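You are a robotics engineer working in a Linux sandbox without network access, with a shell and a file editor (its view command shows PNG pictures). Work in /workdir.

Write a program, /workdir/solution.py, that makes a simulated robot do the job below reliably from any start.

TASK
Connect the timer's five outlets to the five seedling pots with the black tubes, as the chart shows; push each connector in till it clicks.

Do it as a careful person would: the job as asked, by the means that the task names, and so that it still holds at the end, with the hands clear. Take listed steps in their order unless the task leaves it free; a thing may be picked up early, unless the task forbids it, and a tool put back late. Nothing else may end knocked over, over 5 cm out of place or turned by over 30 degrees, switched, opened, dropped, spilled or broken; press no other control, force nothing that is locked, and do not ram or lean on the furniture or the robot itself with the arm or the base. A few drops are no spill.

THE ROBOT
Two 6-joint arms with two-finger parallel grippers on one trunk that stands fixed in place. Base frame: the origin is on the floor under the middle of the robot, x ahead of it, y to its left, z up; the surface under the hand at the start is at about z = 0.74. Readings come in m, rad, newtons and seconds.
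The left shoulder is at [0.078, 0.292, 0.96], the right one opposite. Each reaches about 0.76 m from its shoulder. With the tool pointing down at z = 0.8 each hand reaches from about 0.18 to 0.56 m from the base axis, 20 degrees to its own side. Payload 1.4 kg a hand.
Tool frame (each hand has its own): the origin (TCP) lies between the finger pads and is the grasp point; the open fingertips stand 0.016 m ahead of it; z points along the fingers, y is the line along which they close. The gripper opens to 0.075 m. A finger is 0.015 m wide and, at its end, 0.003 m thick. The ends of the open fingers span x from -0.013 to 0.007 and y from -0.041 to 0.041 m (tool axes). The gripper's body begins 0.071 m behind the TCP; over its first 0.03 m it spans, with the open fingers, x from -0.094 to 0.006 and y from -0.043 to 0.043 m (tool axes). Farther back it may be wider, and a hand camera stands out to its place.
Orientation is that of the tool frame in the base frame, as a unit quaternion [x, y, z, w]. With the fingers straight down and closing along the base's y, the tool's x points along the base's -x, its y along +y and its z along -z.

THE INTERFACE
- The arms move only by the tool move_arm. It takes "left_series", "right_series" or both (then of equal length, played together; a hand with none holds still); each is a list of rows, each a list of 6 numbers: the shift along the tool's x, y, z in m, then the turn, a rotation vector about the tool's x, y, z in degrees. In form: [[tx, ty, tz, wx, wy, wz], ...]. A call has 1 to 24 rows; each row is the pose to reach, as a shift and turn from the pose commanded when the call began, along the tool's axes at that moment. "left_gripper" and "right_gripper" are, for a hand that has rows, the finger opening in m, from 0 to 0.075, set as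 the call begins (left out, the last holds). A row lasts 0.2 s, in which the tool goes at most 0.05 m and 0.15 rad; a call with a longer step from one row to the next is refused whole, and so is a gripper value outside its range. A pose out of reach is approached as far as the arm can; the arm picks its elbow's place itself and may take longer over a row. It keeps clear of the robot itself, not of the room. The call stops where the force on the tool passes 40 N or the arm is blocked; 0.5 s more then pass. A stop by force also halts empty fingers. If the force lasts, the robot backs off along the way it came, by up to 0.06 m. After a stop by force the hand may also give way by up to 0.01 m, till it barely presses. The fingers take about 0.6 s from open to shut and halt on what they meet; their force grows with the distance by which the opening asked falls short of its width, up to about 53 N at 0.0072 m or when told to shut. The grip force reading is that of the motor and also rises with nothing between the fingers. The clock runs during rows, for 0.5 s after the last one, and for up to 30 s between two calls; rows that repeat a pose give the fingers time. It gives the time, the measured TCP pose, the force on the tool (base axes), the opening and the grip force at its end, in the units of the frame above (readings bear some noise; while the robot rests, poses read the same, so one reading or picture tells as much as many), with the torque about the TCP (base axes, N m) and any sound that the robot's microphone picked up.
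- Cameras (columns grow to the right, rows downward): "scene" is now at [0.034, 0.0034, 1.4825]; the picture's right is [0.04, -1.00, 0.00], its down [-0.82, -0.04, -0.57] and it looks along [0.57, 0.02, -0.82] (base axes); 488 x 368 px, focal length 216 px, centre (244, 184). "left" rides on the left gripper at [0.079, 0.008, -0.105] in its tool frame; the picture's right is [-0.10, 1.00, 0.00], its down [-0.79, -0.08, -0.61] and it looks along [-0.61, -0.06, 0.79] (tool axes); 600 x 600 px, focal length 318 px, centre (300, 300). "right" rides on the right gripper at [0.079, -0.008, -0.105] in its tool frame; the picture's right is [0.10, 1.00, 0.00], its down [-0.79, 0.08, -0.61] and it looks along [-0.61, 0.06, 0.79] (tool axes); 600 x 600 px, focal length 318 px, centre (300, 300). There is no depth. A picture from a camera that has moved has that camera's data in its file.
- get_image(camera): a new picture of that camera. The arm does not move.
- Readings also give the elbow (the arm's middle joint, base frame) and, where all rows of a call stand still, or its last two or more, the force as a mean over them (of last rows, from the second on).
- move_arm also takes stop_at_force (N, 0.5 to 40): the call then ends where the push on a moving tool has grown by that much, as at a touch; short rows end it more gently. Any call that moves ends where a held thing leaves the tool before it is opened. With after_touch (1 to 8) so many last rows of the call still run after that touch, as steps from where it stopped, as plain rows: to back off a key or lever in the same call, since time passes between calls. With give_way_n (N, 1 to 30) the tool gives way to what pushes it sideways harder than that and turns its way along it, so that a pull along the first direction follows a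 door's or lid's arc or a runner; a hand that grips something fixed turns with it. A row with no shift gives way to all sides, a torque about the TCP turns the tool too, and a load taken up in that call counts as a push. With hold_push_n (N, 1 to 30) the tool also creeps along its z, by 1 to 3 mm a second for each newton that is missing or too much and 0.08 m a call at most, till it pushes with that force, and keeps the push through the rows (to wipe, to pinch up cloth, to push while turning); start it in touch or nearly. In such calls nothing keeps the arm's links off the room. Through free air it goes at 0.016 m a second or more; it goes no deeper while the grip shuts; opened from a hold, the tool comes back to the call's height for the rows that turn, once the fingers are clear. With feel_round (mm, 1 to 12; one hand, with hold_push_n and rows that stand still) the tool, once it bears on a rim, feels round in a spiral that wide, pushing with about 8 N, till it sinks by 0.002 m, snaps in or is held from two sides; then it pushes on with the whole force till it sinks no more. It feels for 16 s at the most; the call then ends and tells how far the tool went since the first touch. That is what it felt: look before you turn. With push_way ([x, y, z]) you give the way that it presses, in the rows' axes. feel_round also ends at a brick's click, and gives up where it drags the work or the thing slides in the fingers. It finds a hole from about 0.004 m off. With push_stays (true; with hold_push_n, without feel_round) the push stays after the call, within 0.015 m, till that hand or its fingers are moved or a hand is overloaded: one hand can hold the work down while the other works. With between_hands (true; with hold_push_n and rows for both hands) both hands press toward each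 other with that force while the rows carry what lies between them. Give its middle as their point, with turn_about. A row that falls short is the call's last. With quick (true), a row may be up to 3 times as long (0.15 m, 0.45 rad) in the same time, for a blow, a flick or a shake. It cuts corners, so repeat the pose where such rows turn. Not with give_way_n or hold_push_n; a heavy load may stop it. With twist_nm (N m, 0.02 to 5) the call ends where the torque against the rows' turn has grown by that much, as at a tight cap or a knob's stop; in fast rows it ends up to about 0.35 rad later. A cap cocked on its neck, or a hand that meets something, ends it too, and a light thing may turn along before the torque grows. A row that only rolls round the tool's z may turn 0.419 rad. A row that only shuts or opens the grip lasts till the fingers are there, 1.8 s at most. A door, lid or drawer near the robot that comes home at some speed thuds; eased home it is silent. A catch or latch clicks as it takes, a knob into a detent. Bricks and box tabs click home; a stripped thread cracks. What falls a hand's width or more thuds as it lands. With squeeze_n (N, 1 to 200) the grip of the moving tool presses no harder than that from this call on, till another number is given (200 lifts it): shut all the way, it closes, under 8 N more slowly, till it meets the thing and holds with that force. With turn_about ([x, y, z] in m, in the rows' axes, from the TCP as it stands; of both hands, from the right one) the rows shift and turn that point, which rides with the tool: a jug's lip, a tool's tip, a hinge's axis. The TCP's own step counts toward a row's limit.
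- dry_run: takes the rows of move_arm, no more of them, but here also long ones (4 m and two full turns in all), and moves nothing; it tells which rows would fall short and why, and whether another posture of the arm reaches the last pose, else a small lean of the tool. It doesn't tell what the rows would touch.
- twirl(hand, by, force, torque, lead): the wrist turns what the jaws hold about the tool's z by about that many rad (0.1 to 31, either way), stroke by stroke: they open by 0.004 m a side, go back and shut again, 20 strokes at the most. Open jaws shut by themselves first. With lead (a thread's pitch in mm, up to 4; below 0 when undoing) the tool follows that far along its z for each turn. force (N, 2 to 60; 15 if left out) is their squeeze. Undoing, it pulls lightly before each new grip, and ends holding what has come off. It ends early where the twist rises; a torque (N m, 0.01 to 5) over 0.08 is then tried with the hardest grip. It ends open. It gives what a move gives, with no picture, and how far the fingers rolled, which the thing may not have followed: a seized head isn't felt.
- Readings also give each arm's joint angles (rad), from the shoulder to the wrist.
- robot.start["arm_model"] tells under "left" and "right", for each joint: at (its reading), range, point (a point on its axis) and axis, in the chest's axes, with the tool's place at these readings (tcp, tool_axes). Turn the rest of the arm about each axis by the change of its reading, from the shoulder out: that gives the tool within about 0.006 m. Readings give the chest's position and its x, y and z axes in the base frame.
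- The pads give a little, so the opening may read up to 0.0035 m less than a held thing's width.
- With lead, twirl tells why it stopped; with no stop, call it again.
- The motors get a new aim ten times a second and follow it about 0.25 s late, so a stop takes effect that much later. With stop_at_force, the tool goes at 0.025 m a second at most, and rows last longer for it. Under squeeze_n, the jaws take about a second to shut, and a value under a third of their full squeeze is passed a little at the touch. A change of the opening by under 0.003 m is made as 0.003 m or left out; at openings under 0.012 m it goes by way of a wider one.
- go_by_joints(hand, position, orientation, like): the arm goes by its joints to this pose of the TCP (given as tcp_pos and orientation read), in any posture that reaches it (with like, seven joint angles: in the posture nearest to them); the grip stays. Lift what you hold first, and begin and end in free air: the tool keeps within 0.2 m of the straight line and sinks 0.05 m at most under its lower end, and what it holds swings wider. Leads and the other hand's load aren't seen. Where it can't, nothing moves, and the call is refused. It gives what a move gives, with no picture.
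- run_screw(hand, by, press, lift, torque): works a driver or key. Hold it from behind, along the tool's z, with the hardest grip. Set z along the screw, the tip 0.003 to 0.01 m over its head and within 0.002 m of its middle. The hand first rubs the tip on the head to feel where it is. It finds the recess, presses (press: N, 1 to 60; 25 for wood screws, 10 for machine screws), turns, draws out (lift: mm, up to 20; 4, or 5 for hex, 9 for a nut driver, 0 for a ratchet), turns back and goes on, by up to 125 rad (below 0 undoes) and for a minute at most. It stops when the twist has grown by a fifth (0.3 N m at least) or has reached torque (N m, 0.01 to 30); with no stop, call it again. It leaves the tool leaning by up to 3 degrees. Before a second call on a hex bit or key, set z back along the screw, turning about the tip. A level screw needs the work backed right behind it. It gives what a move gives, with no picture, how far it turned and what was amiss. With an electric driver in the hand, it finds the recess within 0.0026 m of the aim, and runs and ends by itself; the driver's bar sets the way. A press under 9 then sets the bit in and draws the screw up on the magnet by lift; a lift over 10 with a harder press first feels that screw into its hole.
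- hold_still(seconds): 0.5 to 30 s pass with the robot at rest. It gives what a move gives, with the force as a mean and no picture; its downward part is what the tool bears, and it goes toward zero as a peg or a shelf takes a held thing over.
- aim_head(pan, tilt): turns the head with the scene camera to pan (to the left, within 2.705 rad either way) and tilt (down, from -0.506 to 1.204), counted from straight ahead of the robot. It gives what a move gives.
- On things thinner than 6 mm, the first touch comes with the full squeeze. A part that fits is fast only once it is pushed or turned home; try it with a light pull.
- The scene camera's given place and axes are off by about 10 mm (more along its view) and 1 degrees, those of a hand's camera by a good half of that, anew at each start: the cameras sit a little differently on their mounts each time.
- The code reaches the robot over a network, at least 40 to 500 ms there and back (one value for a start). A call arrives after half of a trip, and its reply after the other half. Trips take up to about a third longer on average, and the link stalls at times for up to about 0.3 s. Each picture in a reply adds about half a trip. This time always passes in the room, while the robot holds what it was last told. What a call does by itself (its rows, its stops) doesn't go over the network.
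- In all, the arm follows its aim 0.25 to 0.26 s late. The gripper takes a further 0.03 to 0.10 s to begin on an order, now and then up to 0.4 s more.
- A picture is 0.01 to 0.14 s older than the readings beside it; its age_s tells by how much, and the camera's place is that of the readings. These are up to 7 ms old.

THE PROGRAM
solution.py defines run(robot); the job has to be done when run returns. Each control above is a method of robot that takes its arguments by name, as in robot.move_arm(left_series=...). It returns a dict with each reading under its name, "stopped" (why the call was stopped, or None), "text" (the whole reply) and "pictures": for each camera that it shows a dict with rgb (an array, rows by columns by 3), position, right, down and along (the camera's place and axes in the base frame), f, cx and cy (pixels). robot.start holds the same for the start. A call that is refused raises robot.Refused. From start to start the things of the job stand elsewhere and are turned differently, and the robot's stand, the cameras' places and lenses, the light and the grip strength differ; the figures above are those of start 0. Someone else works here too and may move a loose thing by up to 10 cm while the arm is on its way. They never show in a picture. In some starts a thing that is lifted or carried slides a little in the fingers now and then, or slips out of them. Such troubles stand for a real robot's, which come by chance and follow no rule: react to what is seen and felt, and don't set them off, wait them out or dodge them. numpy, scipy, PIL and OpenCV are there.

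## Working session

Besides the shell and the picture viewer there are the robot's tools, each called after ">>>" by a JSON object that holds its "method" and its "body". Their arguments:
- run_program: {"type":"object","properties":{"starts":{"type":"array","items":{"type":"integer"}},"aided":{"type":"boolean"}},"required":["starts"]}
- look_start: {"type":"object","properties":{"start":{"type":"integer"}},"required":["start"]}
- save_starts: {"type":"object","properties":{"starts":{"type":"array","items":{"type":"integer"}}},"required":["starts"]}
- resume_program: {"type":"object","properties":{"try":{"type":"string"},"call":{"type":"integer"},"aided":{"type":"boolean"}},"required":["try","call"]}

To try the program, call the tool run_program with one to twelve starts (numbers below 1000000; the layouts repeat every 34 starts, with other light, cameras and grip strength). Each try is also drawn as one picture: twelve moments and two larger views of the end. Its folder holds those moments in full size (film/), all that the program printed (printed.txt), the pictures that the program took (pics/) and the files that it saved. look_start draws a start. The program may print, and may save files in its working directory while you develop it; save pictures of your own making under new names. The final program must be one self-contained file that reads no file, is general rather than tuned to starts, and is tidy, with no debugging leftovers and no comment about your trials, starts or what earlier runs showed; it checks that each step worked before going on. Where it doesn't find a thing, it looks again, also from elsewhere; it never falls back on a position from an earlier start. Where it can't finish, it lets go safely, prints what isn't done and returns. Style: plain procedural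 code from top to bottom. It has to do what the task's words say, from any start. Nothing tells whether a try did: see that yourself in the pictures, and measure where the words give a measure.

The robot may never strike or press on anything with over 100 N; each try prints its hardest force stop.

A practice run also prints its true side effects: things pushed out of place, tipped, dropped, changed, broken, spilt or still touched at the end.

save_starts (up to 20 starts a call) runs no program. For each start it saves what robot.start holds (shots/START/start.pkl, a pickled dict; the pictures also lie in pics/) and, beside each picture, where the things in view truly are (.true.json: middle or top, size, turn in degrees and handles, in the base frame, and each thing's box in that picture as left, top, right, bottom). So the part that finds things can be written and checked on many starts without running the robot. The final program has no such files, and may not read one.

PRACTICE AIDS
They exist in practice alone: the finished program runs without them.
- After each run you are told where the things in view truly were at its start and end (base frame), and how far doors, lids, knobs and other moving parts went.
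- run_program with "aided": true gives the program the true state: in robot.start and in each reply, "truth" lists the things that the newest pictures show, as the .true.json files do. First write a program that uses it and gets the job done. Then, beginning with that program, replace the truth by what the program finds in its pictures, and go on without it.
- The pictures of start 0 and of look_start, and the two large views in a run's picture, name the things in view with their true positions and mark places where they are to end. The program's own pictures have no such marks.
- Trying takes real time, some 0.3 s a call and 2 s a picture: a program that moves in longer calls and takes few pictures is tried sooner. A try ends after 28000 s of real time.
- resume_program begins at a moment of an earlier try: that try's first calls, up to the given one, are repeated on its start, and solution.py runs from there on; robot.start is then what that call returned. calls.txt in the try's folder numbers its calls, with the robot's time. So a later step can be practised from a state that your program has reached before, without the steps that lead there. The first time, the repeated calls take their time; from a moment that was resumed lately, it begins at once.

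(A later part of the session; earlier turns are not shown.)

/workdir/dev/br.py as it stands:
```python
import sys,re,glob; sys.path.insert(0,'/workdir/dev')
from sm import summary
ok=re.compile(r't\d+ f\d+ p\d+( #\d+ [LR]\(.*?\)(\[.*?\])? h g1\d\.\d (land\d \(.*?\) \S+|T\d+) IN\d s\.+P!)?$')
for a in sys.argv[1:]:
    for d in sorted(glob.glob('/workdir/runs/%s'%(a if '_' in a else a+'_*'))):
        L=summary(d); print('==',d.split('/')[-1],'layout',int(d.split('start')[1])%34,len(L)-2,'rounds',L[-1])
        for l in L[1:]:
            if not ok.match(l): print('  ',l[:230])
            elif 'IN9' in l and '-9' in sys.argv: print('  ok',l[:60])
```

>>> {"method": "run_program", "body": {"starts": [140,153,162,159,156,136,138,150,158,161,163,165]}}

```text
start 140: the program ran to its end; ended at 735 s after 455 calls; force stops 0; side effects: none; picture: runs/043_start140/film.png
truly, at the start (base frame, m): drip tube middle [0.289, -0.028, 0.743]; tube connector middle [0.277, 0.226, 0.746], turned 3.0 degrees; tube connector middle [0.3, -0.282, 0.746], turned -177.0 degrees; drip tube middle [0.375, 0.052, 0.743]; tube connector middle [0.361, 0.305, 0.746], turned 5.0 degrees; tube connector middle [0.405, -0.2, 0.746], turned -168.0 degrees; drip tube middle [0.367, -0.063, 0.744]; tube connector middle [0.383, 0.189, 0.747], turned -9.0 degrees; tube connector middle [0.385, -0.315, 0.746], turned -170.0 degrees; drip tube middle [0.441, -0.134, 0.743]; tube connector middle [0.429, 0.12, 0.746], turned 3.0 degrees; tube connector middle [0.454, -0.387, 0.746], turned -177.0 degrees; drip tube middle [0.468, -0.042, 0.743]; tube connector middle [0.455, 0.211, 0.746], turned 3.0 degrees; tube connector middle [0.481, -0.296, 0.746], turned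 -177.0 degrees; brown sampler box right lid wing middle [0.349, 0.611, 0.741], turned to 0.0 degrees (shut 90.0, open 0.0)
truly, at the end (base frame, m): drip tube middle [0.415, 0.156, 0.764]; tube connector middle [0.492, 0.026, 0.775], turned -90.0 degrees; tube connector middle [0.492, 0.24, 0.809], turned -90.0 degrees; drip tube middle [0.373, -0.143, 0.767]; tube connector middle [0.492, -0.01, 0.775], turned -90.0 degrees; drip tube middle [0.374, -0.222, 0.772]; tube connector middle [0.492, -0.345, 0.808], turned -90.0 degrees; tube connector middle [0.492, -0.082, 0.776], turned -90.0 degrees; drip tube middle [0.375, -0.077, 0.765]; tube connector middle [0.492, -0.175, 0.807], turned -90.0 degrees; tube connector middle [0.492, 0.062, 0.776], turned -91.0 degrees; drip tube middle [0.387, 0.046, 0.766]; tube connector middle [0.492, -0.046, 0.776], turned -90.0 degrees; tube connector middle [0.492, 0.155, 0.808], turned -90.0 degrees; brown sampler box right lid wing middle [0.349, 0.611, 0.741], turned to 0.0 degrees (shut 90.0, open 0.0); brown sampler box lid flap middle [0.445, 0.513, 0.741], turned to -0.0 degrees (shut 90.0, open 0.0)
truly, parts that move: brown sampler box right lid wing turns from 90 (shut) to 0 (open) degrees: 0 at the start, 0 to 0 on the way, 0 at the end; brown sampler box lid flap turns from 90 (shut) to 0 (open) degrees: 0 at the start, 0 to 0 on the way, -0 at the end; brown sampler box lid turns from 90 (shut) to 0 (open) degrees: 0 at the start, 0 to 0 on the way, -0 at the end; brown sampler box right back ear turns from 90 (shut) to 0 (open) degrees: 0 at the start, 0 to 0 on the way, 0 at the end; brown sampler box back wall turns from 90 (shut) to 0 (open) degrees: -0 at the start, -0 to -0 on the way, -0 at the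 end; brown sampler box left lid wing turns from 90 (shut) to 0 (open) degrees: 0 at the start, 0 to 0 on the way, 0 at the end
All five outlets are connected as the chart shows.
plugged 10 time 732.0

start 153: the program ran to its end; ended at 997 s after 591 calls; force stops 0; side effects: none; picture: runs/043_start153/film.png
truly, at the start (base frame, m): drip tube middle [0.326, 0.049, 0.743]; tube connector middle [0.354, 0.302, 0.746], turned -6.0 degrees; tube connector middle [0.299, -0.203, 0.746], turned 174.0 degrees; drip tube middle [0.378, -0.119, 0.743]; tube connector middle [0.367, 0.134, 0.746], turned -1.0 degrees; tube connector middle [0.408, -0.371, 0.746], turned -172.0 degrees; drip tube middle [0.492, -0.118, 0.743]; tube connector middle [0.486, 0.136, 0.746], turned 5.0 degrees; tube connector middle [0.478, -0.371, 0.746], turned 175.0 degrees; drip tube middle [0.428, 0.011, 0.744]; tube connector middle [0.436, 0.26, 0.747], turned 167.0 degrees; tube connector middle [0.496, -0.229, 0.746], turned 25.0 degrees; drip tube middle [0.47, -0.06, 0.743]; tube connector middle [0.479, 0.194, 0.746], turned -3.0 degrees; brown sampler box lid flap middle [0.445, 0.513, 0.741], turned to 0.0 degrees (shut 90.0, open 0.0); brown sampler box right lid wing middle [0.349, 0.611, 0.741], turned to 0.0 degrees (shut 90.0, open 0.0)
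truly, at the end (base frame, m): drip tube middle [0.374, -0.143, 0.768]; tube connector middle [0.492, -0.26, 0.808], turned -90.0 degrees; tube connector middle [0.492, -0.01, 0.776], turned -90.0 degrees; drip tube middle [0.374, -0.073, 0.766]; tube connector middle [0.492, -0.175, 0.808], turned -90.0 degrees; tube connector middle [0.492, 0.062, 0.776], turned -90.0 degrees; drip tube middle [0.374, -0.22, 0.771]; tube connector middle [0.492, -0.345, 0.808], turned -91.0 degrees; tube connector middle [0.492, -0.082, 0.776], turned -91.0 degrees; drip tube middle [0.372, 0.077, 0.766]; tube connector middle [0.492, -0.046, 0.775], turned 90.0 degrees; tube connector middle [0.492, 0.155, 0.808], turned 90.0 degrees; drip tube middle [0.37, 0.141, 0.767]; tube connector middle [0.492, 0.026, 0.776], turned -91.0 degrees; tube connector middle [0.492, 0.24, 0.808], turned -90.0 degrees; brown sampler box right lid wing middle [0.349, 0.611, 0.741], turned to 0.0 degrees (shut 90.0, open 0.0)
truly, parts that move: brown sampler box lid flap turns from 90 (shut) to 0 (open) degrees: 0 at the start, 0 to 0 on the way, -0 at the end; brown sampler box right lid wing turns from 90 (shut) to 0 (open) degrees: 0 at the start, 0 to 0 on the way, 0 at the end; brown sampler box lid turns from 90 (shut) to 0 (open) degrees: 0 at the start, 0 to 0 on the way, 0 at the end; brown sampler box back wall turns from 90 (shut) to 0 (open) degrees: -0 at the start, -0 to -0 on the way, -0 at the end
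All five outlets are connected as the chart shows.
plugged 10 time 993.8

start 162: the program ran to its end; ended at 835 s after 464 calls; force stops 0; side effects: none; picture: runs/043_start162/film.png
truly, at the start (base frame, m): drip tube middle [0.316, -0.035, 0.744]; tube connector middle [0.305, 0.218, 0.746], turned 4.0 degrees; tube connector middle [0.318, -0.289, 0.746], turned -177.0 degrees; drip tube middle [0.325, 0.032, 0.744]; tube connector middle [0.312, 0.285, 0.746], turned 3.0 degrees; tube connector middle [0.339, -0.22, 0.747], turned -172.0 degrees; drip tube middle [0.37, 0.004, 0.743]; tube connector middle [0.375, 0.258, 0.746], turned -1.0 degrees; tube connector middle [0.365, -0.25, 0.746], turned 179.0 degrees; drip tube middle [0.42, 0.052, 0.743]; tube connector middle [0.423, 0.306, 0.746], turned -1.0 degrees; tube connector middle [0.417, -0.202, 0.746], turned 179.0 degrees; drip tube middle [0.465, -0.032, 0.743]; tube connector middle [0.474, 0.221, 0.746], turned -2.0 degrees; tube connector middle [0.456, -0.286, 0.746], turned 178.0 degrees; brown sampler box lid flap middle [0.445, 0.563, 0.741], turned to 0.0 degrees (shut 90.0, open 0.0)
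truly, at the end (base frame, m): drip tube middle [0.373, -0.092, 0.769]; tube connector middle [0.492, -0.21, 0.808], turned -90.0 degrees; tube connector middle [0.492, 0.04, 0.776], turned -90.0 degrees; drip tube middle [0.369, 0.121, 0.765]; tube connector middle [0.492, 0.004, 0.776], turned -90.0 degrees; tube connector middle [0.492, 0.205, 0.808], turned -90.0 degrees; drip tube middle [0.374, -0.171, 0.773]; tube connector middle [0.492, -0.295, 0.808], turned -90.0 degrees; tube connector middle [0.492, -0.032, 0.776], turned -90.0 degrees; drip tube middle [0.368, 0.19, 0.771]; tube connector middle [0.492, 0.076, 0.776], turned -90.0 degrees; tube connector middle [0.492, 0.29, 0.808], turned -90.0 degrees; drip tube middle [0.376, -0.029, 0.764]; tube connector middle [0.492, 0.112, 0.776], turned -90.0 degrees; tube connector middle [0.492, -0.125, 0.808], turned -89.0 degrees; brown sampler box lid flap middle [0.445, 0.563, 0.741], turned to -0.0 degrees (shut 90.0, open 0.0)
truly, parts that move: brown sampler box lid flap turns from 90 (shut) to 0 (open) degrees: 0 at the start, 0 to 0 on the way, -0 at the end; brown sampler box right lid wing turns from 90 (shut) to 0 (open) degrees: 0 at the start, 0 to 0 on the way, 0 at the end; brown sampler box lid turns from 90 (shut) to 0 (open) degrees: 0 at the start, 0 to 0 on the way, -0 at the end; brown sampler box right back ear turns from 90 (shut) to 0 (open) degrees: 0 at the start, 0 to 0 on the way, 0 at the end; brown sampler box back wall turns from 90 (shut) to 0 (open) degrees: -0 at the start, -0 to -0 on the way, -0 at the end
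All five outlets are connected as the chart shows.
plugged 10 time 830.5

start 159: the program ran to its end; ended at 724 s after 448 calls; force stops 0; side effects: none; picture: runs/043_start159/film.png
truly, at the start (base frame, m): drip tube middle [0.345, 0.04, 0.743]; tube connector middle [0.327, 0.293, 0.746], turned 2.0 degrees; tube connector middle [0.354, -0.213, 0.746], turned 177.0 degrees; drip tube middle [0.313, -0.079, 0.744]; tube connector middle [0.4, 0.143, 0.747], turned -41.0 degrees; tube connector middle [0.346, -0.319, 0.746], turned -159.0 degrees; drip tube middle [0.369, -0.102, 0.743]; tube connector middle [0.365, 0.153, 0.746], turned 1.0 degrees; tube connector middle [0.373, -0.356, 0.746], turned -179.0 degrees; drip tube middle [0.428, -0.14, 0.743]; tube connector middle [0.43, 0.114, 0.746], turned 0.0 degrees; tube connector middle [0.426, -0.394, 0.746], turned 180.0 degrees; drip tube middle [0.458, -0.066, 0.743]; tube connector middle [0.464, 0.188, 0.746], turned -1.0 degrees; tube connector middle [0.452, -0.32, 0.746], turned 179.0 degrees
truly, at the end (base frame, m): drip tube middle [0.368, 0.143, 0.771]; tube connector middle [0.492, 0.026, 0.776], turned -91.0 degrees; tube connector middle [0.492, 0.24, 0.808], turned -90.0 degrees; drip tube middle [0.373, -0.144, 0.768]; tube connector middle [0.492, -0.26, 0.808], turned -90.0 degrees; tube connector middle [0.492, -0.01, 0.776], turned -90.0 degrees; drip tube middle [0.374, -0.221, 0.772]; tube connector middle [0.492, -0.345, 0.808], turned -90.0 degrees; tube connector middle [0.492, -0.082, 0.776], turned -90.0 degrees; drip tube middle [0.374, -0.077, 0.766]; tube connector middle [0.492, -0.175, 0.808], turned -90.0 degrees; tube connector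 middle [0.491, 0.062, 0.776], turned -91.0 degrees; drip tube middle [0.37, 0.069, 0.765]; tube connector middle [0.492, -0.046, 0.776], turned -89.0 degrees; tube connector middle [0.492, 0.155, 0.808], turned -91.0 degrees; brown sampler box right lid wing middle [0.349, 0.611, 0.741], turned to 0.0 degrees (shut 90.0, open 0.0)
truly, parts that move: brown sampler box right lid wing turns from 90 (shut) to 0 (open) degrees: 0 at the start, 0 to 0 on the way, 0 at the end; brown sampler box lid flap turns from 90 (shut) to 0 (open) degrees: 0 at the start, 0 to 0 on the way, -0 at the end; brown sampler box back wall turns from 90 (shut) to 0 (open) degrees: -0 at the start, -0 to -0 on the way, -0 at the end
All five outlets are connected as the chart shows.
plugged 10 time 720.8

start 156: the program ran to its end; ended at 835 s after 483 calls; force stops 0; side effects: none; picture: runs/043_start156/film.png
truly, at the start (base frame, m): drip tube middle [0.285, -0.086, 0.744]; tube connector middle [0.242, 0.164, 0.746], turned 7.0 degrees; tube connector middle [0.334, -0.335, 0.746], turned -170.0 degrees; drip tube middle [0.289, 0.043, 0.743]; tube connector middle [0.298, 0.296, 0.746], turned 3.0 degrees; tube connector middle [0.257, -0.209, 0.746], turned 173.0 degrees; drip tube middle [0.298, -0.062, 0.743]; tube connector middle [0.336, 0.189, 0.746], turned -9.0 degrees; tube connector middle [0.26, -0.313, 0.746], turned 171.0 degrees; drip tube middle [0.416, 0.081, 0.743]; tube connector middle [0.411, 0.335, 0.746], turned 1.0 degrees; tube connector middle [0.421, -0.173, 0.746], turned -179.0 degrees; drip tube middle [0.375, 0.009, 0.743]; tube connector middle [0.379, 0.263, 0.746], turned -1.0 degrees; tube connector middle [0.372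, -0.245, 0.746], turned 179.0 degrees
truly, at the end (base frame, m): drip tube middle [0.324, -0.17, 0.772]; tube connector middle [0.442, -0.295, 0.808], turned -90.0 degrees; tube connector middle [0.442, -0.032, 0.776], turned -90.0 degrees; drip tube middle [0.318, 0.194, 0.77]; tube connector middle [0.442, 0.076, 0.776], turned -91.0 degrees; tube connector middle [0.442, 0.29, 0.808], turned -90.0 degrees; drip tube middle [0.323, -0.096, 0.768]; tube connector middle [0.442, -0.21, 0.808], turned -90.0 degrees; tube connector middle [0.442, 0.04, 0.776], turned -90.0 degrees; drip tube middle [0.319, 0.117, 0.764]; tube connector middle [0.442, 0.004, 0.775], turned -90.0 degrees; tube connector middle [0.442, 0.205, 0.808], turned -90.0 degrees; drip tube middle [0.326, -0.029, 0.766]; tube connector middle [0.442, -0.125, 0.808], turned -90.0 degrees; tube connector middle [0.442, 0.112, 0.776], turned -90.0 degrees; brown sampler box lid flap middle [0.395, 0.563, 0.741], turned to -0.0 degrees (shut 90.0, open 0.0)
truly, parts that move: brown sampler box lid flap turns from 90 (shut) to 0 (open) degrees: 0 at the start, 0 to 0 on the way, -0 at the end; brown sampler box right lid wing turns from 90 (shut) to 0 (open) degrees: 0 at the start, 0 to 0 on the way, 0 at the end; brown sampler box lid turns from 90 (shut) to 0 (open) degrees: 0 at the start, 0 to 0 on the way, 0 at the end; brown sampler box left lid wing turns from 90 (shut) to 0 (open) degrees: 0 at the start, 0 to 0 on the way, 0 at the end; brown sampler box right back ear turns from 90 (shut) to 0 (open) degrees: 0 at the start, 0 to 0 on the way, 0 at the end; brown sampler box back wall turns from 90 (shut) to 0 (open) degrees: -0 at the start, -0 to -0 on the way, -0 at the end
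All five outlets are connected as the chart shows.
plugged 10 time 831.2

start 136: the program ran to its end; ended at 861 s after 451 calls; force stops 0; side effects: none; picture: runs/043_start136/film.png
truly, at the start (base frame, m): drip tube middle [0.295, 0.009, 0.743]; tube connector middle [0.294, 0.263, 0.746], turned 0.0 degrees; tube connector middle [0.295, -0.245, 0.746], turned -180.0 degrees; drip tube middle [0.336, 0.051, 0.743]; tube connector middle [0.34, 0.305, 0.746], turned -1.0 degrees; tube connector middle [0.332, -0.203, 0.746], turned 179.0 degrees; drip tube middle [0.381, 0.158, 0.744]; tube connector middle [0.384, 0.411, 0.746], turned 2.0 degrees; tube connector middle [0.379, -0.096, 0.746], turned -177.0 degrees; drip tube middle [0.391, 0.062, 0.743]; tube connector middle [0.355, 0.313, 0.746], turned 10.0 degrees; tube connector middle [0.408, -0.191, 0.746], turned -177.0 degrees; drip tube middle [0.462, 0.082, 0.743]; tube connector middle [0.445, 0.336, 0.746], turned 4.0 degrees; tube connector middle [0.479, -0.171, 0.746], turned -176.0 degrees
truly, at the end (base frame, m): drip tube middle [0.368, 0.244, 0.772]; tube connector middle [0.492, 0.126, 0.776], turned -90.0 degrees; tube connector middle [0.492, 0.34, 0.808], turned -90.0 degrees; drip tube middle [0.374, -0.045, 0.766]; tube connector middle [0.492, -0.16, 0.808], turned -90.0 degrees; tube connector middle [0.492, 0.089, 0.776], turned -88.0 degrees; drip tube middle [0.368, 0.168, 0.765]; tube connector middle [0.492, 0.054, 0.776], turned -90.0 degrees; tube connector middle [0.492, 0.255, 0.808], turned -90.0 degrees; drip tube middle [0.375, -0.123, 0.77]; tube connector middle [0.492, -0.245, 0.808], turned -90.0 degrees; tube connector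 middle [0.492, 0.018, 0.776], turned -90.0 degrees; drip tube middle [0.377, 0.043, 0.762]; tube connector middle [0.49, 0.162, 0.776], turned -90.0 degrees; tube connector middle [0.492, -0.075, 0.808], turned -90.0 degrees; brown sampler box lid flap middle [0.445, 0.613, 0.741], turned to -0.0 degrees (shut 90.0, open 0.0)
truly, parts that move: brown sampler box lid flap turns from 90 (shut) to 0 (open) degrees: 0 at the start, 0 to 0 on the way, -0 at the end; brown sampler box right lid wing turns from 90 (shut) to 0 (open) degrees: 0 at the start, 0 to 0 on the way, 0 at the end; brown sampler box lid turns from 90 (shut) to 0 (open) degrees: 0 at the start, 0 to 0 on the way, -0 at the end; brown sampler box left lid wing turns from 90 (shut) to 0 (open) degrees: 0 at the start, 0 to 0 on the way, 0 at the end; brown sampler box right back ear turns from 90 (shut) to 0 (open) degrees: 0 at the start, 0 to 0 on the way, 0 at the end
All five outlets are connected as the chart shows.
plugged 10 time 856.3

start 138: the program ran to its end; ended at 1431 s after 879 calls; force stops 1, the hardest at 40 N; side effects: none; picture: runs/043_start138/film.png
truly, at the start (base frame, m): drip tube middle [0.231, -0.133, 0.743]; tube connector middle [0.24, 0.121, 0.746], turned -2.0 degrees; tube connector middle [0.221, -0.386, 0.746], turned 178.0 degrees; drip tube middle [0.287, 0.022, 0.744]; tube connector middle [0.301, 0.274, 0.746], turned 6.0 degrees; tube connector middle [0.275, -0.229, 0.746], turned -174.0 degrees; drip tube middle [0.29, -0.051, 0.743]; tube connector middle [0.28, 0.203, 0.746], turned 0.0 degrees; tube connector middle [0.303, -0.304, 0.746], turned -177.0 degrees; drip tube middle [0.351, -0.069, 0.743]; tube connector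 middle [0.343, 0.185, 0.746], turned 2.0 degrees; tube connector middle [0.359, -0.323, 0.746], turned -178.0 degrees; drip tube middle [0.43, -0.029, 0.743]; tube connector middle [0.432, 0.225, 0.746], turned -1.0 degrees; tube connector middle [0.428, -0.283, 0.746], turned 179.0 degrees; brown sampler box lid flap middle [0.395, 0.463, 0.741], turned to 0.0 degrees (shut 90.0, open 0.0)
truly, at the end (base frame, m): drip tube middle [0.325, -0.12, 0.764]; tube connector middle [0.442, -0.225, 0.808], turned -90.0 degrees; tube connector middle [0.442, 0.012, 0.776], turned -92.0 degrees; drip tube middle [0.318, 0.093, 0.768]; tube connector middle [0.442, -0.024, 0.775], turned -91.0 degrees; tube connector middle [0.442, 0.19, 0.808], turned -91.0 degrees; drip tube middle [0.319, 0.019, 0.765]; tube connector middle [0.442, -0.096, 0.776], turned -90.0 degrees; tube connector middle [0.442, 0.105, 0.808], turned -91.0 degrees; drip tube middle [0.331, -0.281, 0.769]; tube connector middle [0.442, -0.132, 0.776], turned -90.0 degrees; tube connector middle [0.442, -0.395, 0.808], turned -90.0 degrees; drip tube middle [0.327, -0.192, 0.771]; tube connector middle [0.442, -0.06, 0.776], turned -156.0 degrees; tube connector middle [0.442, -0.31, 0.808], turned 93.0 degrees; brown sampler box right lid wing middle [0.299, 0.561, 0.741], turned to 0.0 degrees (shut 90.0, open 0.0)
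truly, parts that move: brown sampler box lid flap turns from 90 (shut) to 0 (open) degrees: 0 at the start, 0 to 0 on the way, -0 at the end; brown sampler box right lid wing turns from 90 (shut) to 0 (open) degrees: 0 at the start, 0 to 0 on the way, 0 at the end; brown sampler box lid turns from 90 (shut) to 0 (open) degrees: 0 at the start, 0 to 0 on the way, 0 at the end; brown sampler box back wall turns from 90 (shut) to 0 (open) degrees: -0 at the start, -0 to -0 on the way, 0 at the end
All five outlets are connected as the chart shows.
plugged 10 time 1427.1

start 150: the program ran to its end; ended at 1224 s after 632 calls; force stops 0; side effects: none; picture: runs/043_start150/film.png
truly, at the start (base frame, m): drip tube middle [0.227, 0.045, 0.743]; tube connector middle [0.233, 0.299, 0.746], turned -1.0 degrees; tube connector middle [0.222, -0.209, 0.746], turned 179.0 degrees; drip tube middle [0.301, 0.133, 0.743]; tube connector middle [0.328, 0.386, 0.746], turned -6.0 degrees; tube connector middle [0.273, -0.119, 0.746], turned 174.0 degrees; drip tube middle [0.431, 0.134, 0.743]; tube connector middle [0.432, 0.388, 0.746], turned 0.0 degrees; tube connector middle [0.43, -0.12, 0.746], turned 180.0 degrees; drip tube middle [0.363, 0.168, 0.743]; tube connector middle [0.365, 0.422, 0.746], turned 0.0 degrees; tube connector middle [0.361, -0.086, 0.746], turned 180.0 degrees; drip tube middle [0.411, 0.036, 0.743]; tube connector middle [0.405, 0.29, 0.746], turned 1.0 degrees; tube connector middle [0.418, -0.218, 0.746], turned -179.0 degrees
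truly, at the end (base frame, m): drip tube middle [0.319, 0.169, 0.765]; tube connector middle [0.442, 0.054, 0.775], turned -90.0 degrees; tube connector middle [0.442, 0.255, 0.808], turned -90.0 degrees; drip tube middle [0.323, -0.121, 0.772]; tube connector middle [0.442, -0.245, 0.808], turned -90.0 degrees; tube connector middle [0.442, 0.017, 0.776], turned -89.0 degrees; drip tube middle [0.324, -0.048, 0.768]; tube connector middle [0.442, 0.09, 0.775], turned -90.0 degrees; tube connector middle [0.442, -0.16, 0.808], turned -90.0 degrees; drip tube middle [0.318, 0.24, 0.771]; tube connector middle [0.442, 0.126, 0.776], turned -90.0 degrees; tube connector middle [0.442, 0.34, 0.808], turned -90.0 degrees; drip tube middle [0.325, 0.024, 0.763]; tube connector middle [0.442, 0.162, 0.776], turned -90.0 degrees; tube connector middle [0.442, -0.075, 0.807], turned -90.0 degrees; brown sampler box lid flap middle [0.395, 0.613, 0.741], turned to -0.0 degrees (shut 90.0, open 0.0)
truly, parts that move: brown sampler box lid flap turns from 90 (shut) to 0 (open) degrees: 0 at the start, 0 to 0 on the way, -0 at the end; brown sampler box back wall turns from 90 (shut) to 0 (open) degrees: -0 at the start, -0 to -0 on the way, -0 at the end; brown sampler box lid turns from 90 (shut) to 0 (open) degrees: 0 at the start, 0 to 0 on the way, 0 at the end
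All five outlets are connected as the chart shows.
plugged 10 time 1219.5

start 158: the program ran to its end; ended at 1188 s after 598 calls; force stops 0; side effects: none; picture: runs/043_start158/film.png
truly, at the start (base frame, m): drip tube middle [0.287, -0.185, 0.743]; tube connector middle [0.271, 0.069, 0.746], turned 4.0 degrees; tube connector middle [0.303, -0.438, 0.746], turned -176.0 degrees; drip tube middle [0.397, 0.042, 0.745]; tube connector middle [0.464, 0.287, 0.746], turned -15.0 degrees; tube connector middle [0.339, -0.205, 0.746], turned 169.0 degrees; drip tube middle [0.379, -0.138, 0.743]; tube connector middle [0.357, 0.115, 0.746], turned 10.0 degrees; tube connector middle [0.376, -0.391, 0.746], turned 179.0 degrees; drip tube middle [0.421, -0.055, 0.743]; tube connector middle [0.39, 0.196, 0.746], turned 6.0 degrees; tube connector middle [0.418, -0.307, 0.746], turned 173.0 degrees; drip tube middle [0.443, -0.166, 0.743]; tube connector middle [0.436, 0.088, 0.746], turned 4.0 degrees; tube connector middle [0.449, -0.42, 0.746], turned -179.0 degrees; brown sampler box lid flap middle [0.445, 0.463, 0.741], turned to 0.0 degrees (shut 90.0, open 0.0)
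truly, at the end (base frame, m): drip tube middle [0.374, -0.123, 0.764]; tube connector middle [0.492, -0.225, 0.808], turned -90.0 degrees; tube connector middle [0.492, 0.012, 0.776], turned -90.0 degrees; drip tube middle [0.369, 0.02, 0.765]; tube connector middle [0.492, -0.096, 0.776], turned -90.0 degrees; tube connector middle [0.492, 0.105, 0.808], turned -90.0 degrees; drip tube middle [0.374, -0.271, 0.771]; tube connector middle [0.492, -0.395, 0.808], turned -90.0 degrees; tube connector middle [0.492, -0.132, 0.776], turned -90.0 degrees; drip tube middle [0.374, -0.199, 0.767]; tube connector middle [0.492, -0.06, 0.776], turned -90.0 degrees; drip tube middle [0.368, 0.092, 0.773]; tube connector middle [0.492, -0.024, 0.775], turned -92.0 degrees; tube connector middle [0.492, 0.19, 0.808], turned -91.0 degrees; brown sampler box right lid wing middle [0.349, 0.561, 0.741], turned to 0.0 degrees (shut 90.0, open 0.0); brown sampler box lid flap middle [0.445, 0.463, 0.741], turned to -0.0 degrees (shut 90.0, open 0.0)
truly, parts that move: brown sampler box lid flap turns from 90 (shut) to 0 (open) degrees: 0 at the start, 0 to 0 on the way, -0 at the end; brown sampler box right lid wing turns from 90 (shut) to 0 (open) degrees: 0 at the start, 0 to 0 on the way, 0 at the end; brown sampler box lid turns from 90 (shut) to 0 (open) degrees: 0 at the start, 0 to 0 on the way, -0 at the end; brown sampler box right back ear turns from 90 (shut) to 0 (open) degrees: 0 at the start, 0 to 0 on the way, 0 at the end; brown sampler box back wall turns from 90 (shut) to 0 (open) degrees: -0 at the start, -0 to -0 on the way, -0 at the end; brown sampler box left lid wing turns from 90 (shut) to 0 (open) degrees: 0 at the start, 0 to 0 on the way, 0 at the end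; brown sampler box right side turns from 90 (shut) to 0 (open) degrees: 0 at the start, 0 to 0 on the way, 0 at the end; brown sampler box left back ear turns from 90 (shut) to 0 (open) degrees: 0 at the start, 0 to 0 on the way, 0 at the end
All five outlets are connected as the chart shows.
plugged 10 time 1183.6

start 161: the program ran to its end; ended at 1007 s after 566 calls; force stops 0; side effects: none; picture: runs/043_start161/film.png
truly, at the start (base frame, m): drip tube middle [0.228, -0.015, 0.743]; tube connector middle [0.22, 0.239, 0.746], turned 2.0 degrees; tube connector middle [0.237, -0.268, 0.746], turned -178.0 degrees; drip tube middle [0.302, 0.055, 0.743]; tube connector middle [0.319, 0.308, 0.746], turned -4.0 degrees; tube connector middle [0.284, -0.199, 0.746], turned 176.0 degrees; drip tube middle [0.32, -0.066, 0.743]; tube connector middle [0.333, 0.188, 0.746], turned -3.0 degrees; tube connector middle [0.307, -0.32, 0.746], turned 177.0 degrees; drip tube middle [0.389, 0.122, 0.743]; tube connector middle [0.414, 0.374, 0.746], turned -6.0 degrees; tube connector middle [0.364, -0.131, 0.746], turned 174.0 degrees; drip tube middle [0.408, -0.022, 0.743]; tube connector middle [0.425, 0.231, 0.746], turned -4.0 degrees; tube connector middle [0.392, -0.275, 0.746], turned 176.0 degrees
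truly, at the end (base frame, m): drip tube middle [0.325, -0.026, 0.765]; tube connector middle [0.442, -0.125, 0.808], turned -90.0 degrees; tube connector middle [0.442, 0.112, 0.776], turned -90.0 degrees; drip tube middle [0.323, -0.094, 0.767]; tube connector middle [0.442, -0.21, 0.808], turned -90.0 degrees; tube connector middle [0.442, 0.04, 0.775], turned -90.0 degrees; drip tube middle [0.324, -0.172, 0.77]; tube connector middle [0.442, -0.295, 0.808], turned -91.0 degrees; tube connector middle [0.442, -0.033, 0.776], turned -88.0 degrees; drip tube middle [0.319, 0.111, 0.764]; tube connector middle [0.442, 0.004, 0.775], turned -90.0 degrees; tube connector middle [0.442, 0.205, 0.808], turned -90.0 degrees; drip tube middle [0.319, 0.192, 0.771]; tube connector middle [0.442, 0.076, 0.775], turned -90.0 degrees; tube connector middle [0.442, 0.29, 0.808], turned -90.0 degrees; brown sampler box lid flap middle [0.395, 0.563, 0.741], turned to -0.0 degrees (shut 90.0, open 0.0)
truly, parts that move: brown sampler box lid flap turns from 90 (shut) to 0 (open) degrees: 0 at the start, 0 to 0 on the way, -0 at the end; brown sampler box back wall turns from 90 (shut) to 0 (open) degrees: -0 at the start, -0 to -0 on the way, -0 at the end
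All five outlets are connected as the chart shows.
plugged 10 time 1003.1

start 163: the program ran to its end; ended at 937 s after 511 calls; force stops 0; side effects: none; picture: runs/043_start163/film.png
truly, at the start (base frame, m): drip tube middle [0.361, 0.139, 0.743]; tube connector middle [0.386, 0.391, 0.746], turned -7.0 degrees; tube connector middle [0.341, -0.115, 0.746], turned 175.0 degrees; drip tube middle [0.429, -0.062, 0.744]; tube connector middle [0.369, 0.185, 0.746], turned 17.0 degrees; tube connector middle [0.474, -0.312, 0.746], turned -171.0 degrees; drip tube middle [0.43, 0.099, 0.743]; tube connector middle [0.42, 0.352, 0.746], turned 2.0 degrees; tube connector middle [0.42, -0.154, 0.746], turned 178.0 degrees; drip tube middle [0.51, 0.104, 0.744]; tube connector middle [0.534, 0.357, 0.746], turned -3.0 degrees; tube connector middle [0.493, -0.149, 0.746], turned 180.0 degrees; drip tube middle [0.507, -0.026, 0.743]; tube connector middle [0.496, 0.228, 0.746], turned 1.0 degrees; tube connector middle [0.515, -0.28, 0.746], turned -177.0 degrees; brown sampler box right lid wing middle [0.399, 0.711, 0.741], turned to 0.0 degrees (shut 90.0, open 0.0)
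truly, at the end (base frame, m): drip tube middle [0.423, 0.041, 0.763]; tube connector middle [0.542, -0.075, 0.808], turned -90.0 degrees; drip tube middle [0.429, -0.06, 0.764]; tube connector middle [0.542, 0.09, 0.776], turned -91.0 degrees; tube connector middle [0.542, -0.16, 0.808], turned -90.0 degrees; drip tube middle [0.418, 0.241, 0.771]; tube connector middle [0.542, 0.126, 0.776], turned -90.0 degrees; tube connector middle [0.542, 0.34, 0.808], turned -90.0 degrees; drip tube middle [0.419, 0.169, 0.767]; tube connector middle [0.542, 0.054, 0.776], turned -90.0 degrees; tube connector middle [0.542, 0.255, 0.808], turned -90.0 degrees; drip tube middle [0.429, -0.118, 0.763]; tube connector middle [0.542, -0.245, 0.808], turned -90.0 degrees; tube connector middle [0.542, 0.018, 0.775], turned -91.0 degrees; brown sampler box lid flap middle [0.495, 0.613, 0.741], turned to -0.0 degrees (shut 90.0, open 0.0); brown sampler box right lid wing middle [0.399, 0.711, 0.742], turned to 0.0 degrees (shut 90.0, open 0.0)
truly, parts that move: brown sampler box right lid wing turns from 90 (shut) to 0 (open) degrees: 0 at the start, 0 to 0 on the way, 0 at the end; brown sampler box lid flap turns from 90 (shut) to 0 (open) degrees: 0 at the start, 0 to 0 on the way, -0 at the end; brown sampler box lid turns from 90 (shut) to 0 (open) degrees: 0 at the start, 0 to 0 on the way, 0 at the end
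All five outlets are connected as the chart shows.
plugged 10 time 932.3

start 165: the program ran to its end; ended at 761 s after 469 calls; force stops 0; side effects: none; picture: runs/043_start165/film.png
truly, at the start (base frame, m): drip tube middle [0.305, 0.018, 0.743]; tube connector middle [0.293, 0.272, 0.746], turned 3.0 degrees; tube connector middle [0.317, -0.236, 0.746], turned -177.0 degrees; drip tube middle [0.347, 0.172, 0.743]; tube connector middle [0.371, 0.424, 0.746], turned -4.0 degrees; tube connector middle [0.323, -0.08, 0.746], turned 180.0 degrees; drip tube middle [0.345, 0.096, 0.744]; tube connector middle [0.307, 0.346, 0.746], turned 4.0 degrees; tube connector middle [0.372, -0.156, 0.746], turned 178.0 degrees; drip tube middle [0.443, 0.174, 0.746]; tube connector middle [0.471, 0.425, 0.746], turned 2.0 degrees; tube connector middle [0.41, -0.077, 0.746], turned 178.0 degrees; drip tube middle [0.428, 0.037, 0.743]; tube connector middle [0.434, 0.291, 0.746], turned -2.0 degrees; tube connector middle [0.423, -0.217, 0.746], turned 179.0 degrees
truly, at the end (base frame, m): drip tube middle [0.374, -0.07, 0.772]; tube connector middle [0.492, -0.195, 0.808], turned -90.0 degrees; tube connector middle [0.492, 0.067, 0.776], turned -88.0 degrees; drip tube middle [0.368, 0.292, 0.771]; tube connector middle [0.492, 0.176, 0.776], turned -90.0 degrees; tube connector middle [0.492, 0.39, 0.808], turned -90.0 degrees; drip tube middle [0.375, 0.004, 0.766]; tube connector middle [0.492, 0.14, 0.776], turned -90.0 degrees; tube connector middle [0.492, -0.11, 0.808], turned -90.0 degrees; drip tube middle [0.382, 0.061, 0.765]; tube connector middle [0.492, 0.212, 0.776], turned -87.0 degrees; tube connector middle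 [0.492, -0.025, 0.808], turned -91.0 degrees; drip tube middle [0.37, 0.22, 0.766]; tube connector middle [0.492, 0.104, 0.776], turned -90.0 degrees; tube connector middle [0.492, 0.305, 0.808], turned -90.0 degrees; brown sampler box lid flap middle [0.445, 0.663, 0.741], turned to -0.0 degrees (shut 90.0, open 0.0)
truly, parts that move: brown sampler box lid flap turns from 90 (shut) to 0 (open) degrees: 0 at the start, 0 to 0 on the way, -0 at the end; brown sampler box right lid wing turns from 90 (shut) to 0 (open) degrees: 0 at the start, 0 to 0 on the way, 0 at the end; brown sampler box lid turns from 90 (shut) to 0 (open) degrees: 0 at the start, 0 to 0 on the way, -0 at the end; brown sampler box left lid wing turns from 90 (shut) to 0 (open) degrees: 0 at the start, 0 to 0 on the way, 0 at the end
All five outlets are connected as the chart shows.
plugged 10 time 757.5
```

```bash
cd /workdir && grep -A9 "^PRESS" runs/043_start136/log.txt | grep -E "PRESS|arrived|grip|push" | cut -c1-200; echo; python3 dev/br.py 043 | cut -c1-260 | head -120
```

```text
PRESS left 5 call 325
   arrived True [ 1.8  0.6 -0.1]
   grip 0.0126 at [ 1.7 -0.2  0.1]
   push 16.0 [ 1.4 -0.8  0.3] snap 0.0126 True
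PRESS left 6 call 337
   arrived True [-0.2  0.5 -0.5]
   grip 0.0124 at [-0.5  0.7 -0.7]
   push 16.0 [1.4 0.4 0.4] snap 0.0124 True
PRESS left 0 call 349
   arrived True [ 4.  -1.6  0.8]
   grip 0.0126 at [3.5 0.1 0.5]
   push 16.0 [1.6 1.3 1.2] snap 0.0126 True
PRESS left 1 call 361
   arrived True [ 1.8 -0.4  1.1]
   grip 0.0126 at [1.5 0.1 1. ]
   push 16.0 [3.1 1.5 1.5] snap 0.0126 True
PRESS right 9 call 374
   arrived True [0.7 0.5 0.3]
   grip 0.0126 at [ 0.5 -0.   0.2]
   push 16.0 [ 1.4 -0.2  0.9] snap 0.0126 True
PRESS right 8 call 386
   arrived True [2.5 1.4 1.7]
   grip 0.0126 at [1.9 0.5 1.1]
   push 16.0 [ 1.8 -1.4  1.1] snap 0.0126 True
PRESS right 7 call 398
   arrived True [1.5 0.5 1.5]
   grip 0.0126 at [ 1.3 -0.1  0.8]
   push 16.0 [ 1.3 -0.9  1.3] snap 0.0126 True
PRESS right 4 call 410
   arrived True [2.2 1.7 1.7]
   grip 0.0124 at [ 0.9 -0.1  0.5]
   push 16.0 [ 3.8 -1.5  1.5] snap 0.0124 True
PRESS right 3 call 422
   arrived True [ 1.5 -1.2  0.2]
   grip 0.0126 at [ 1.6 -1.2  0.2]
   push 16.0 [ 3.2 -1.   1.3] snap 0.0126 True
PRESS right 2 call 434
   arrived True [ 0.2 -2.2 -4. ]
   grip 0.0126 at [ 0.3 -1.4 -3.3]
   push 16.0 [ 4.1 -1.3  1.1] snap 0.0126 True

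== 043_start136 layout 0 11 rounds t856 f0 p10
   t306 f6 p4 #149 L(-210 173 y91 c0.04)[-15 36 0] h g12.6 land1 (-140 416) 456.2 IN1 s....P!P!
   t664 f0 p10 | PRESS left 5 call 325 g12.6P! | PRESS left 6 call 337 g12.4P! | PRESS left 0 call 349 g12.6P! | PRESS left 1 call 361 g12.6P! | PRESS right 9 call 374 g12.6P! | PRESS right 8 call 386 g12.6P! | PRESS right 7 call 398
== 043_start138 layout 2 31 rounds t1427 f0 p10
   t38 f10 p0 #28 L(-22 284 y89 c0.14)[0 12 -28] h g10.9 lay(-105 308 y98)
   t124 f9 p1 #76 L(-82 347 y62 c0.13) h g11.2 UNFIT(-1.5 0.4 5.0 0.58) lay(-147 343 y92)
   t298 f6 p4 #181 R(-25 -195 y-83 c0.04)[0 36 28] h g10.9 lay(-116 -309 y-98)
   t380 f5 p5 #227 R(-147 -306 y-72 c0.07) h g12.4 UNFIT(-1.9 1.8 -4.6 0.69) lay(-182 -324 y-98)
   t404 f5 p5 #244 R(-181 -326 y-93 c0.04) h g12.4 <253:left the tool> LOST
   t424 f5 p5 #257 R(-197 -327 y-95 c0.03) h g12.4 <268:left the tool> T444 LOST
   t448 f5 p5 #273 R(-128 -356 y-85 c0.09) h g12.4 <284:left the tool> T438 LOST
   t517 f4 p6 #317 R(-118 -309 y-96 c0.08) h g12.4 land2 (-155 -380) -380.0 IN2 s............ s....P!
   t711 f1 p9 #424 R(-101 -251 y-5 c0.54) h <432:force> g12.4 <436:pop> T493 IN9 UNFIT(1.3 1.6 -10.0 0.46) lay(-61 -385 y-78) CLOSE 8 0.25 CLOSE 2 0.0
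   t800 f1 p8! #479 L(-112 -88 y63 c0.52)[-30 36 -10] h g12.4 land2 (-125 380) 420.0 False HOIST <492:pop> <493:blocked> lay(-153 -79 y-94) CLOSE 4 0.0
   t847 f4 p7! | UNPLUG right 9 call 504 g12.6 <513:pop> pull10 land4 (-110 -372) -372.4 IN4 s...P!
   t899 f3 p7 #533 R(-201 -313 y-134 c0.13)[30 36 0] h g11.1 UNFIT(-1.7 -2.0 8.0 0.56) lay(-194 -386 y-102)
   t925 f3 p7 #550 R(-195 -386 y-81 c0.05) h g12.4 T526 lay(-104 -505 y-92)
   t1005 f2 p8 #597 R(19 -440 y-83 c0.86)[160 36 0] h g11.1 lay(-64 -479 y-98)
   t1028 f2 p8 #613 R(-40 -470 y-114 c0.39)[30 36 0] h g12.4 UNFIT(-0.8 0.2 9.2 0.54) lay(-118 -487 y-98)
   t1052 f2 p8 #630 R(-21 -476 y-95 c0.10)[15 36 0] h g12.4 land2 (-155 -380) -380.0 IN2 UNFIT(-0.4 -2.2 -2.6 0.53) lay(-120 199 y86)
   t1099 f2 p8 #655 L(-121 191 y65 c0.24) h g11.1 land2 (-125 380) 420.0 False lay(-120 -200 y-90)
   t1200 f1 p9 #708 R(-190 -274 y-82 c0.65) h g12.2 UNFIT(-0.7 -1.2 -7.0 0.63) lay(-193 -375 y-100)
   t1269 f0 p10 | PRESS left 5 call 753 g10.9P! | PRESS left 6 call 765 g12.6P! | PRESS left 0 call 777 g11.1P! | PRESS left 1 call 789 g12.6P! | PRESS right 9 call 802 g10.9P! | PRESS right 8 call 814 g12.4P! | PRESS right 7 call 82
== 043_start140 layout 4 11 rounds t732 f0 p10
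   t258 f6 p4 #150 R(-50 -373 y-89 c0.14)[15 36 0] h g12.6 land0 (-155 -308) -347.6 IN0 s....PPP!
   t572 f0 p10 | PRESS left 5 call 327 g12.3P! | PRESS left 6 call 339 g12.0P! | PRESS left 0 call 351 g12.3P! | PRESS left 1 call 363 g12.3P! | PRESS right 9 call 376 g12.3P! | PRESS right 8 call 388 g12.3P! | PRESS right 7 call 400
== 043_start150 layout 14 18 rounds t1219 f0 p10
   t47 f10 p0 #28 L(-22 298 y90 c0.08)[0 36 -28] h g10.9 lay(-125 349 y100)
   t457 f4 p6 #223 R(-29 -129 y-84 c0.08)[20 36 14] h g10.9 lay(-75 -230 y-94)
   t485 f4 p6 #239 R(-90 -236 y-87 c0.22)[15 36 0] h g12.4 land2 (-125 -380) -380.0 IN2 UNFIT(-0.5 2.0 9.4 0.46) lay(-77 118 y84)
   t656 f2 p8 #322 L(-126 296 y80 c0.09) h g12.6 land2 (-125 380) 420.0 False lay(-119 -200 y-90)
   t709 f2 p8 #345 R(-121 -200 y-91 c0.09)[30 36 0] h g11.1 UNFIT(-0.5 0.8 7.8 0.59) lay(-126 -279 y-90)
   t736 f2 p8 #362 R(-132 -287 y-72 c0.05) h g12.6 UNFIT(-1.4 -0.2 4.6 0.68) lay(-96 -305 y-86)
   t765 f2 p8 #379 R(-101 -299 y-80 c0.06) h g12.4 land4 (-140 -372) -372.4 IN4 s..P s....P s.... s..P lay(-146 188 y90)
   t1023 f0 p10 | PRESS left 5 call 504 g12.6P! | PRESS left 6 call 516 g12.6P! | PRESS left 0 call 528 g12.6P! | PRESS left 1 call 540 g12.6P! | PRESS right 9 call 553 g10.9P! | PRESS right 8 call 565 g12.6P! | PRESS right 7 call 57
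== 043_start153 layout 17 17 rounds t993 f0 p10
   t39 f10 p0 #28 L(-26 202 y88 c0.08)[-20 36 -14] h g11.0 lay(-121 216 y100)
   t123 f9 p1 #74 L(-105 343 y74 c0.24) h g0.0
   t305 f6 p4 #174 R(-24 -354 y-91 c0.07)[0 36 28] h g10.7 lay(-129 -390 y-100)
   t332 f6 p4 #190 R(-205 -193 y-94 c0.03)[30 36 0] h g12.5 land0 (-155 -308) -327.6 IN0 UNFIT(0.3 2.4 -9.2 0.72) lay(-106 150 y84)
   t384 f6 p4 #215 R(-173 -306 y-60 c0.02) h g12.5 land0 (-155 -248) -247.6 IN0 UNFIT(0.2 1.2 -9.8 0.76) lay(-191 291 y94) <238:out of reach> <240:out of reach> ASTRAY CLOSE 3 1.0 ASTRAY CLOSE 1 1.0
   t448 f3 p4! #250 L(-20 114 y74 c0.10)[0 36 -28] h g10.7 lay(-92 301 y96)
   t694 f2 p8 #391 R(-114 -211 y-87 c0.07)[15 36 0] h g12.5 land4 (-125 -372) -372.4 IN4 s.. s..P!
   t827 f0 p10 | PRESS left 5 call 465 g12.5P! | PRESS left 6 call 477 g12.5P! | PRESS left 0 call 489 g12.5P! | PRESS left 1 call 501 g12.5P! | PRESS right 9 call 514 g12.5P! | PRESS right 8 call 526 g12.5P! | PRESS right 7 call 538
== 043_start156 layout 20 13 rounds t831 f0 p10
   t265 f6 p4 #144 R(-82 -284 y-89 c0.09)[15 36 0] h g12.2 land0 (-125 -308) -347.6 IN0 s.. s...P!
   t449 f3 p7 #242 R(-82 -377 y-78 c0.12) h g12.5 T528 lay(-116 -491 y-92)
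   t481 f3 p7 #261 R(-110 -339 y130 c0.31)[-30 36 0] h
   t602 f1 p9 #325 R(-112 -351 y-32 c0.02) h g12.5 T495 IN9 s...P! CLOSE 9 1.0
   t654 f0 p10 | PRESS left 5 call 355 g12.5P! | PRESS left 6 call 367 g12.5P! | PRESS left 0 call 379 g10.8P! | PRESS left 1 call 391 g12.5P! | PRESS right 9 call 404 g12.5P! | PRESS right 8 call 416 g12.5P! | PRESS right 7 call 428
== 043_start158 layout 22 14 rounds t1183 f0 p10
   t48 f10 p0 #28 L(-41 348 y75 c0.13) h g12.4 land3 (-125 344) 383.8 IN3 s.. s.... s....P!
   t214 f8 p2 #110 L(-236 156 y110 c0.05)[180 36 0] h g0.0
   t364 f6 p4 #182 L(-227 164 y107 c0.03)[180 36 0] h g12.4 lay(-151 188 y82)
   t460 f5 p5 #229 L(-163 410 y70 c0.07) h g12.1 T499 IN5 s............ s.... s............ s............ lay(-52 408 y78)
   t983 f0 p10 | PRESS left 5 call 472 g12.4P! | PRESS left 6 call 484 g12.4P! | PRESS left 0 call 496 g12.4P! | PRESS left 1 call 508 g10.9P! | PRESS right 9 call 521 g12.4P! | PRESS right 8 call 533 g12.4P! | PRESS right 7 call 545
== 043_start159 layout 23 11 rounds t720 f0 p10
   t353 f5 p6! #203 R(-160 -308 y-69 c0.07) h g12.5 land2 (-155 -380) -420.0 IN2 s.....P!
   t561 f0 p10 | PRESS left 5 call 322 g12.5P! | PRESS left 6 call 334 g12.5P! | PRESS left 0 call 346 g12.5P! | PRESS left 1 call 358 g12.5P! | PRESS right 9 call 371 g12.5P! | PRESS right 8 call 383 g12.5P! | PRESS right 7 call 395
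== 043_start161 layout 25 17 rounds t1003 f0 p10
   t44 f10 p0 #28 L(-30 190 y85 c0.02)[-15 36 -10] h g12.2 UNFIT(-2.1 0.4 -4.2 0.64) lay(-92 210 y96)
   t133 f9 p1 #76 L(-117 355 y86 c0.32) h g22.6 lay(-161 343 y94)
   t166 f9 p1 #92 L(-156 328 y97 c0.28) h g12.4 T530 lay(-109 397 y92)
   t368 f6 p4 #198 R(-217 -308 y-88 c0.03)[0 12 0] h g12.5 lay(-110 -325 y-78)
   t462 f5 p5 #246 R(-153 -316 y-89 c0.54) h g12.0 UNFIT(-0.4 -2.0 -3.8 0.66) lay(-113 -307 y-88)
   t615 f3 p7 #327 R(-144 -362 y-92 c0.06) h g12.4 T528 lay(-120 -494 y-94)
   t766 f1 p9 #407 R(-139 -348 y-38 c0.06)[-15 36 0] h g12.6 T495 IN9 s....P! CLOSE 9 1.0
   t823 f0 p10 | PRESS left 5 call 438 g12.4P! | PRESS left 6 call 450 g12.4P! | PRESS left 0 call 462 g12.4P! | PRESS left 1 call 474 g12.4P! | PRESS right 9 call 487 g12.4P! | PRESS right 8 call 499 g12.4P! | PRESS right 7 call 511
== 043_start162 layout 26 12 rounds t830 f0 p10
   t287 f6 p4 #148 L(-82 265 y90 c0.15) h g12.6 UNFIT(0.5 -0.6 7.6 0.72) lay(-114 284 y94)
   t649 f0 p10 | PRESS left 5 call 338 g12.6P! | PRESS left 6 call 350 g12.2P! | PRESS left 0 call 362 g11.1P! | PRESS left 1 call 374 g12.6P! | PRESS right 9 call 387 g12.6P! | PRESS right 8 call 399 g12.6P! | PRESS right 7 call 411
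== 043_start163 layout 27 13 rounds t932 f0 p10
   t45 f10 p0 #28 L(-20 267 y89 c0.10)[0 36 -28] h g10.9 lay(-98 284 y98)
   t379 f5 p5 #192 R(-134 -340 y-47 c0.29) h g12.5 T503 IN8 s..P s............ s...P!
   t552 f3 p7 #280 L(-152 275 y51 c0.14) h g11.8 UNFIT(-2.7 0.6 -5.0 0.72) lay(-160 343 y96)
   t748 f0 p10 | PRESS left 5 call 384 g12.5P! | PRESS left 6 call 396 g12.5P! | PRESS left 0 call 408 g12.5P! | PRESS left 1 call 420 g12.5P! | PRESS left 2 call 432 g11.0P! | PRESS left 3 call 444 g12.5P! | PRESS right 9 call 458 g
== 043_start165 layout 29 12 rounds t757 f0 p10
   t219 f7 p3 #120 R(-99 -358 y-62 c0.70) h g12.2 UNFIT(0.1 1.2 -5.6 0.74) lay(-126 -400 y-88)
   t594 f0 p10 | PRESS left 5 call 340 g12.6P! | PRESS left 6 call 352 g12.6P! | PRESS left 0 call 364 g11.9P! | PRESS left 1 call 376 g12.6P! | PRESS left 2 call 388 g12.6P! | PRESS left 3 call 400 g12.6P! | PRESS right 9 call 414 g
```

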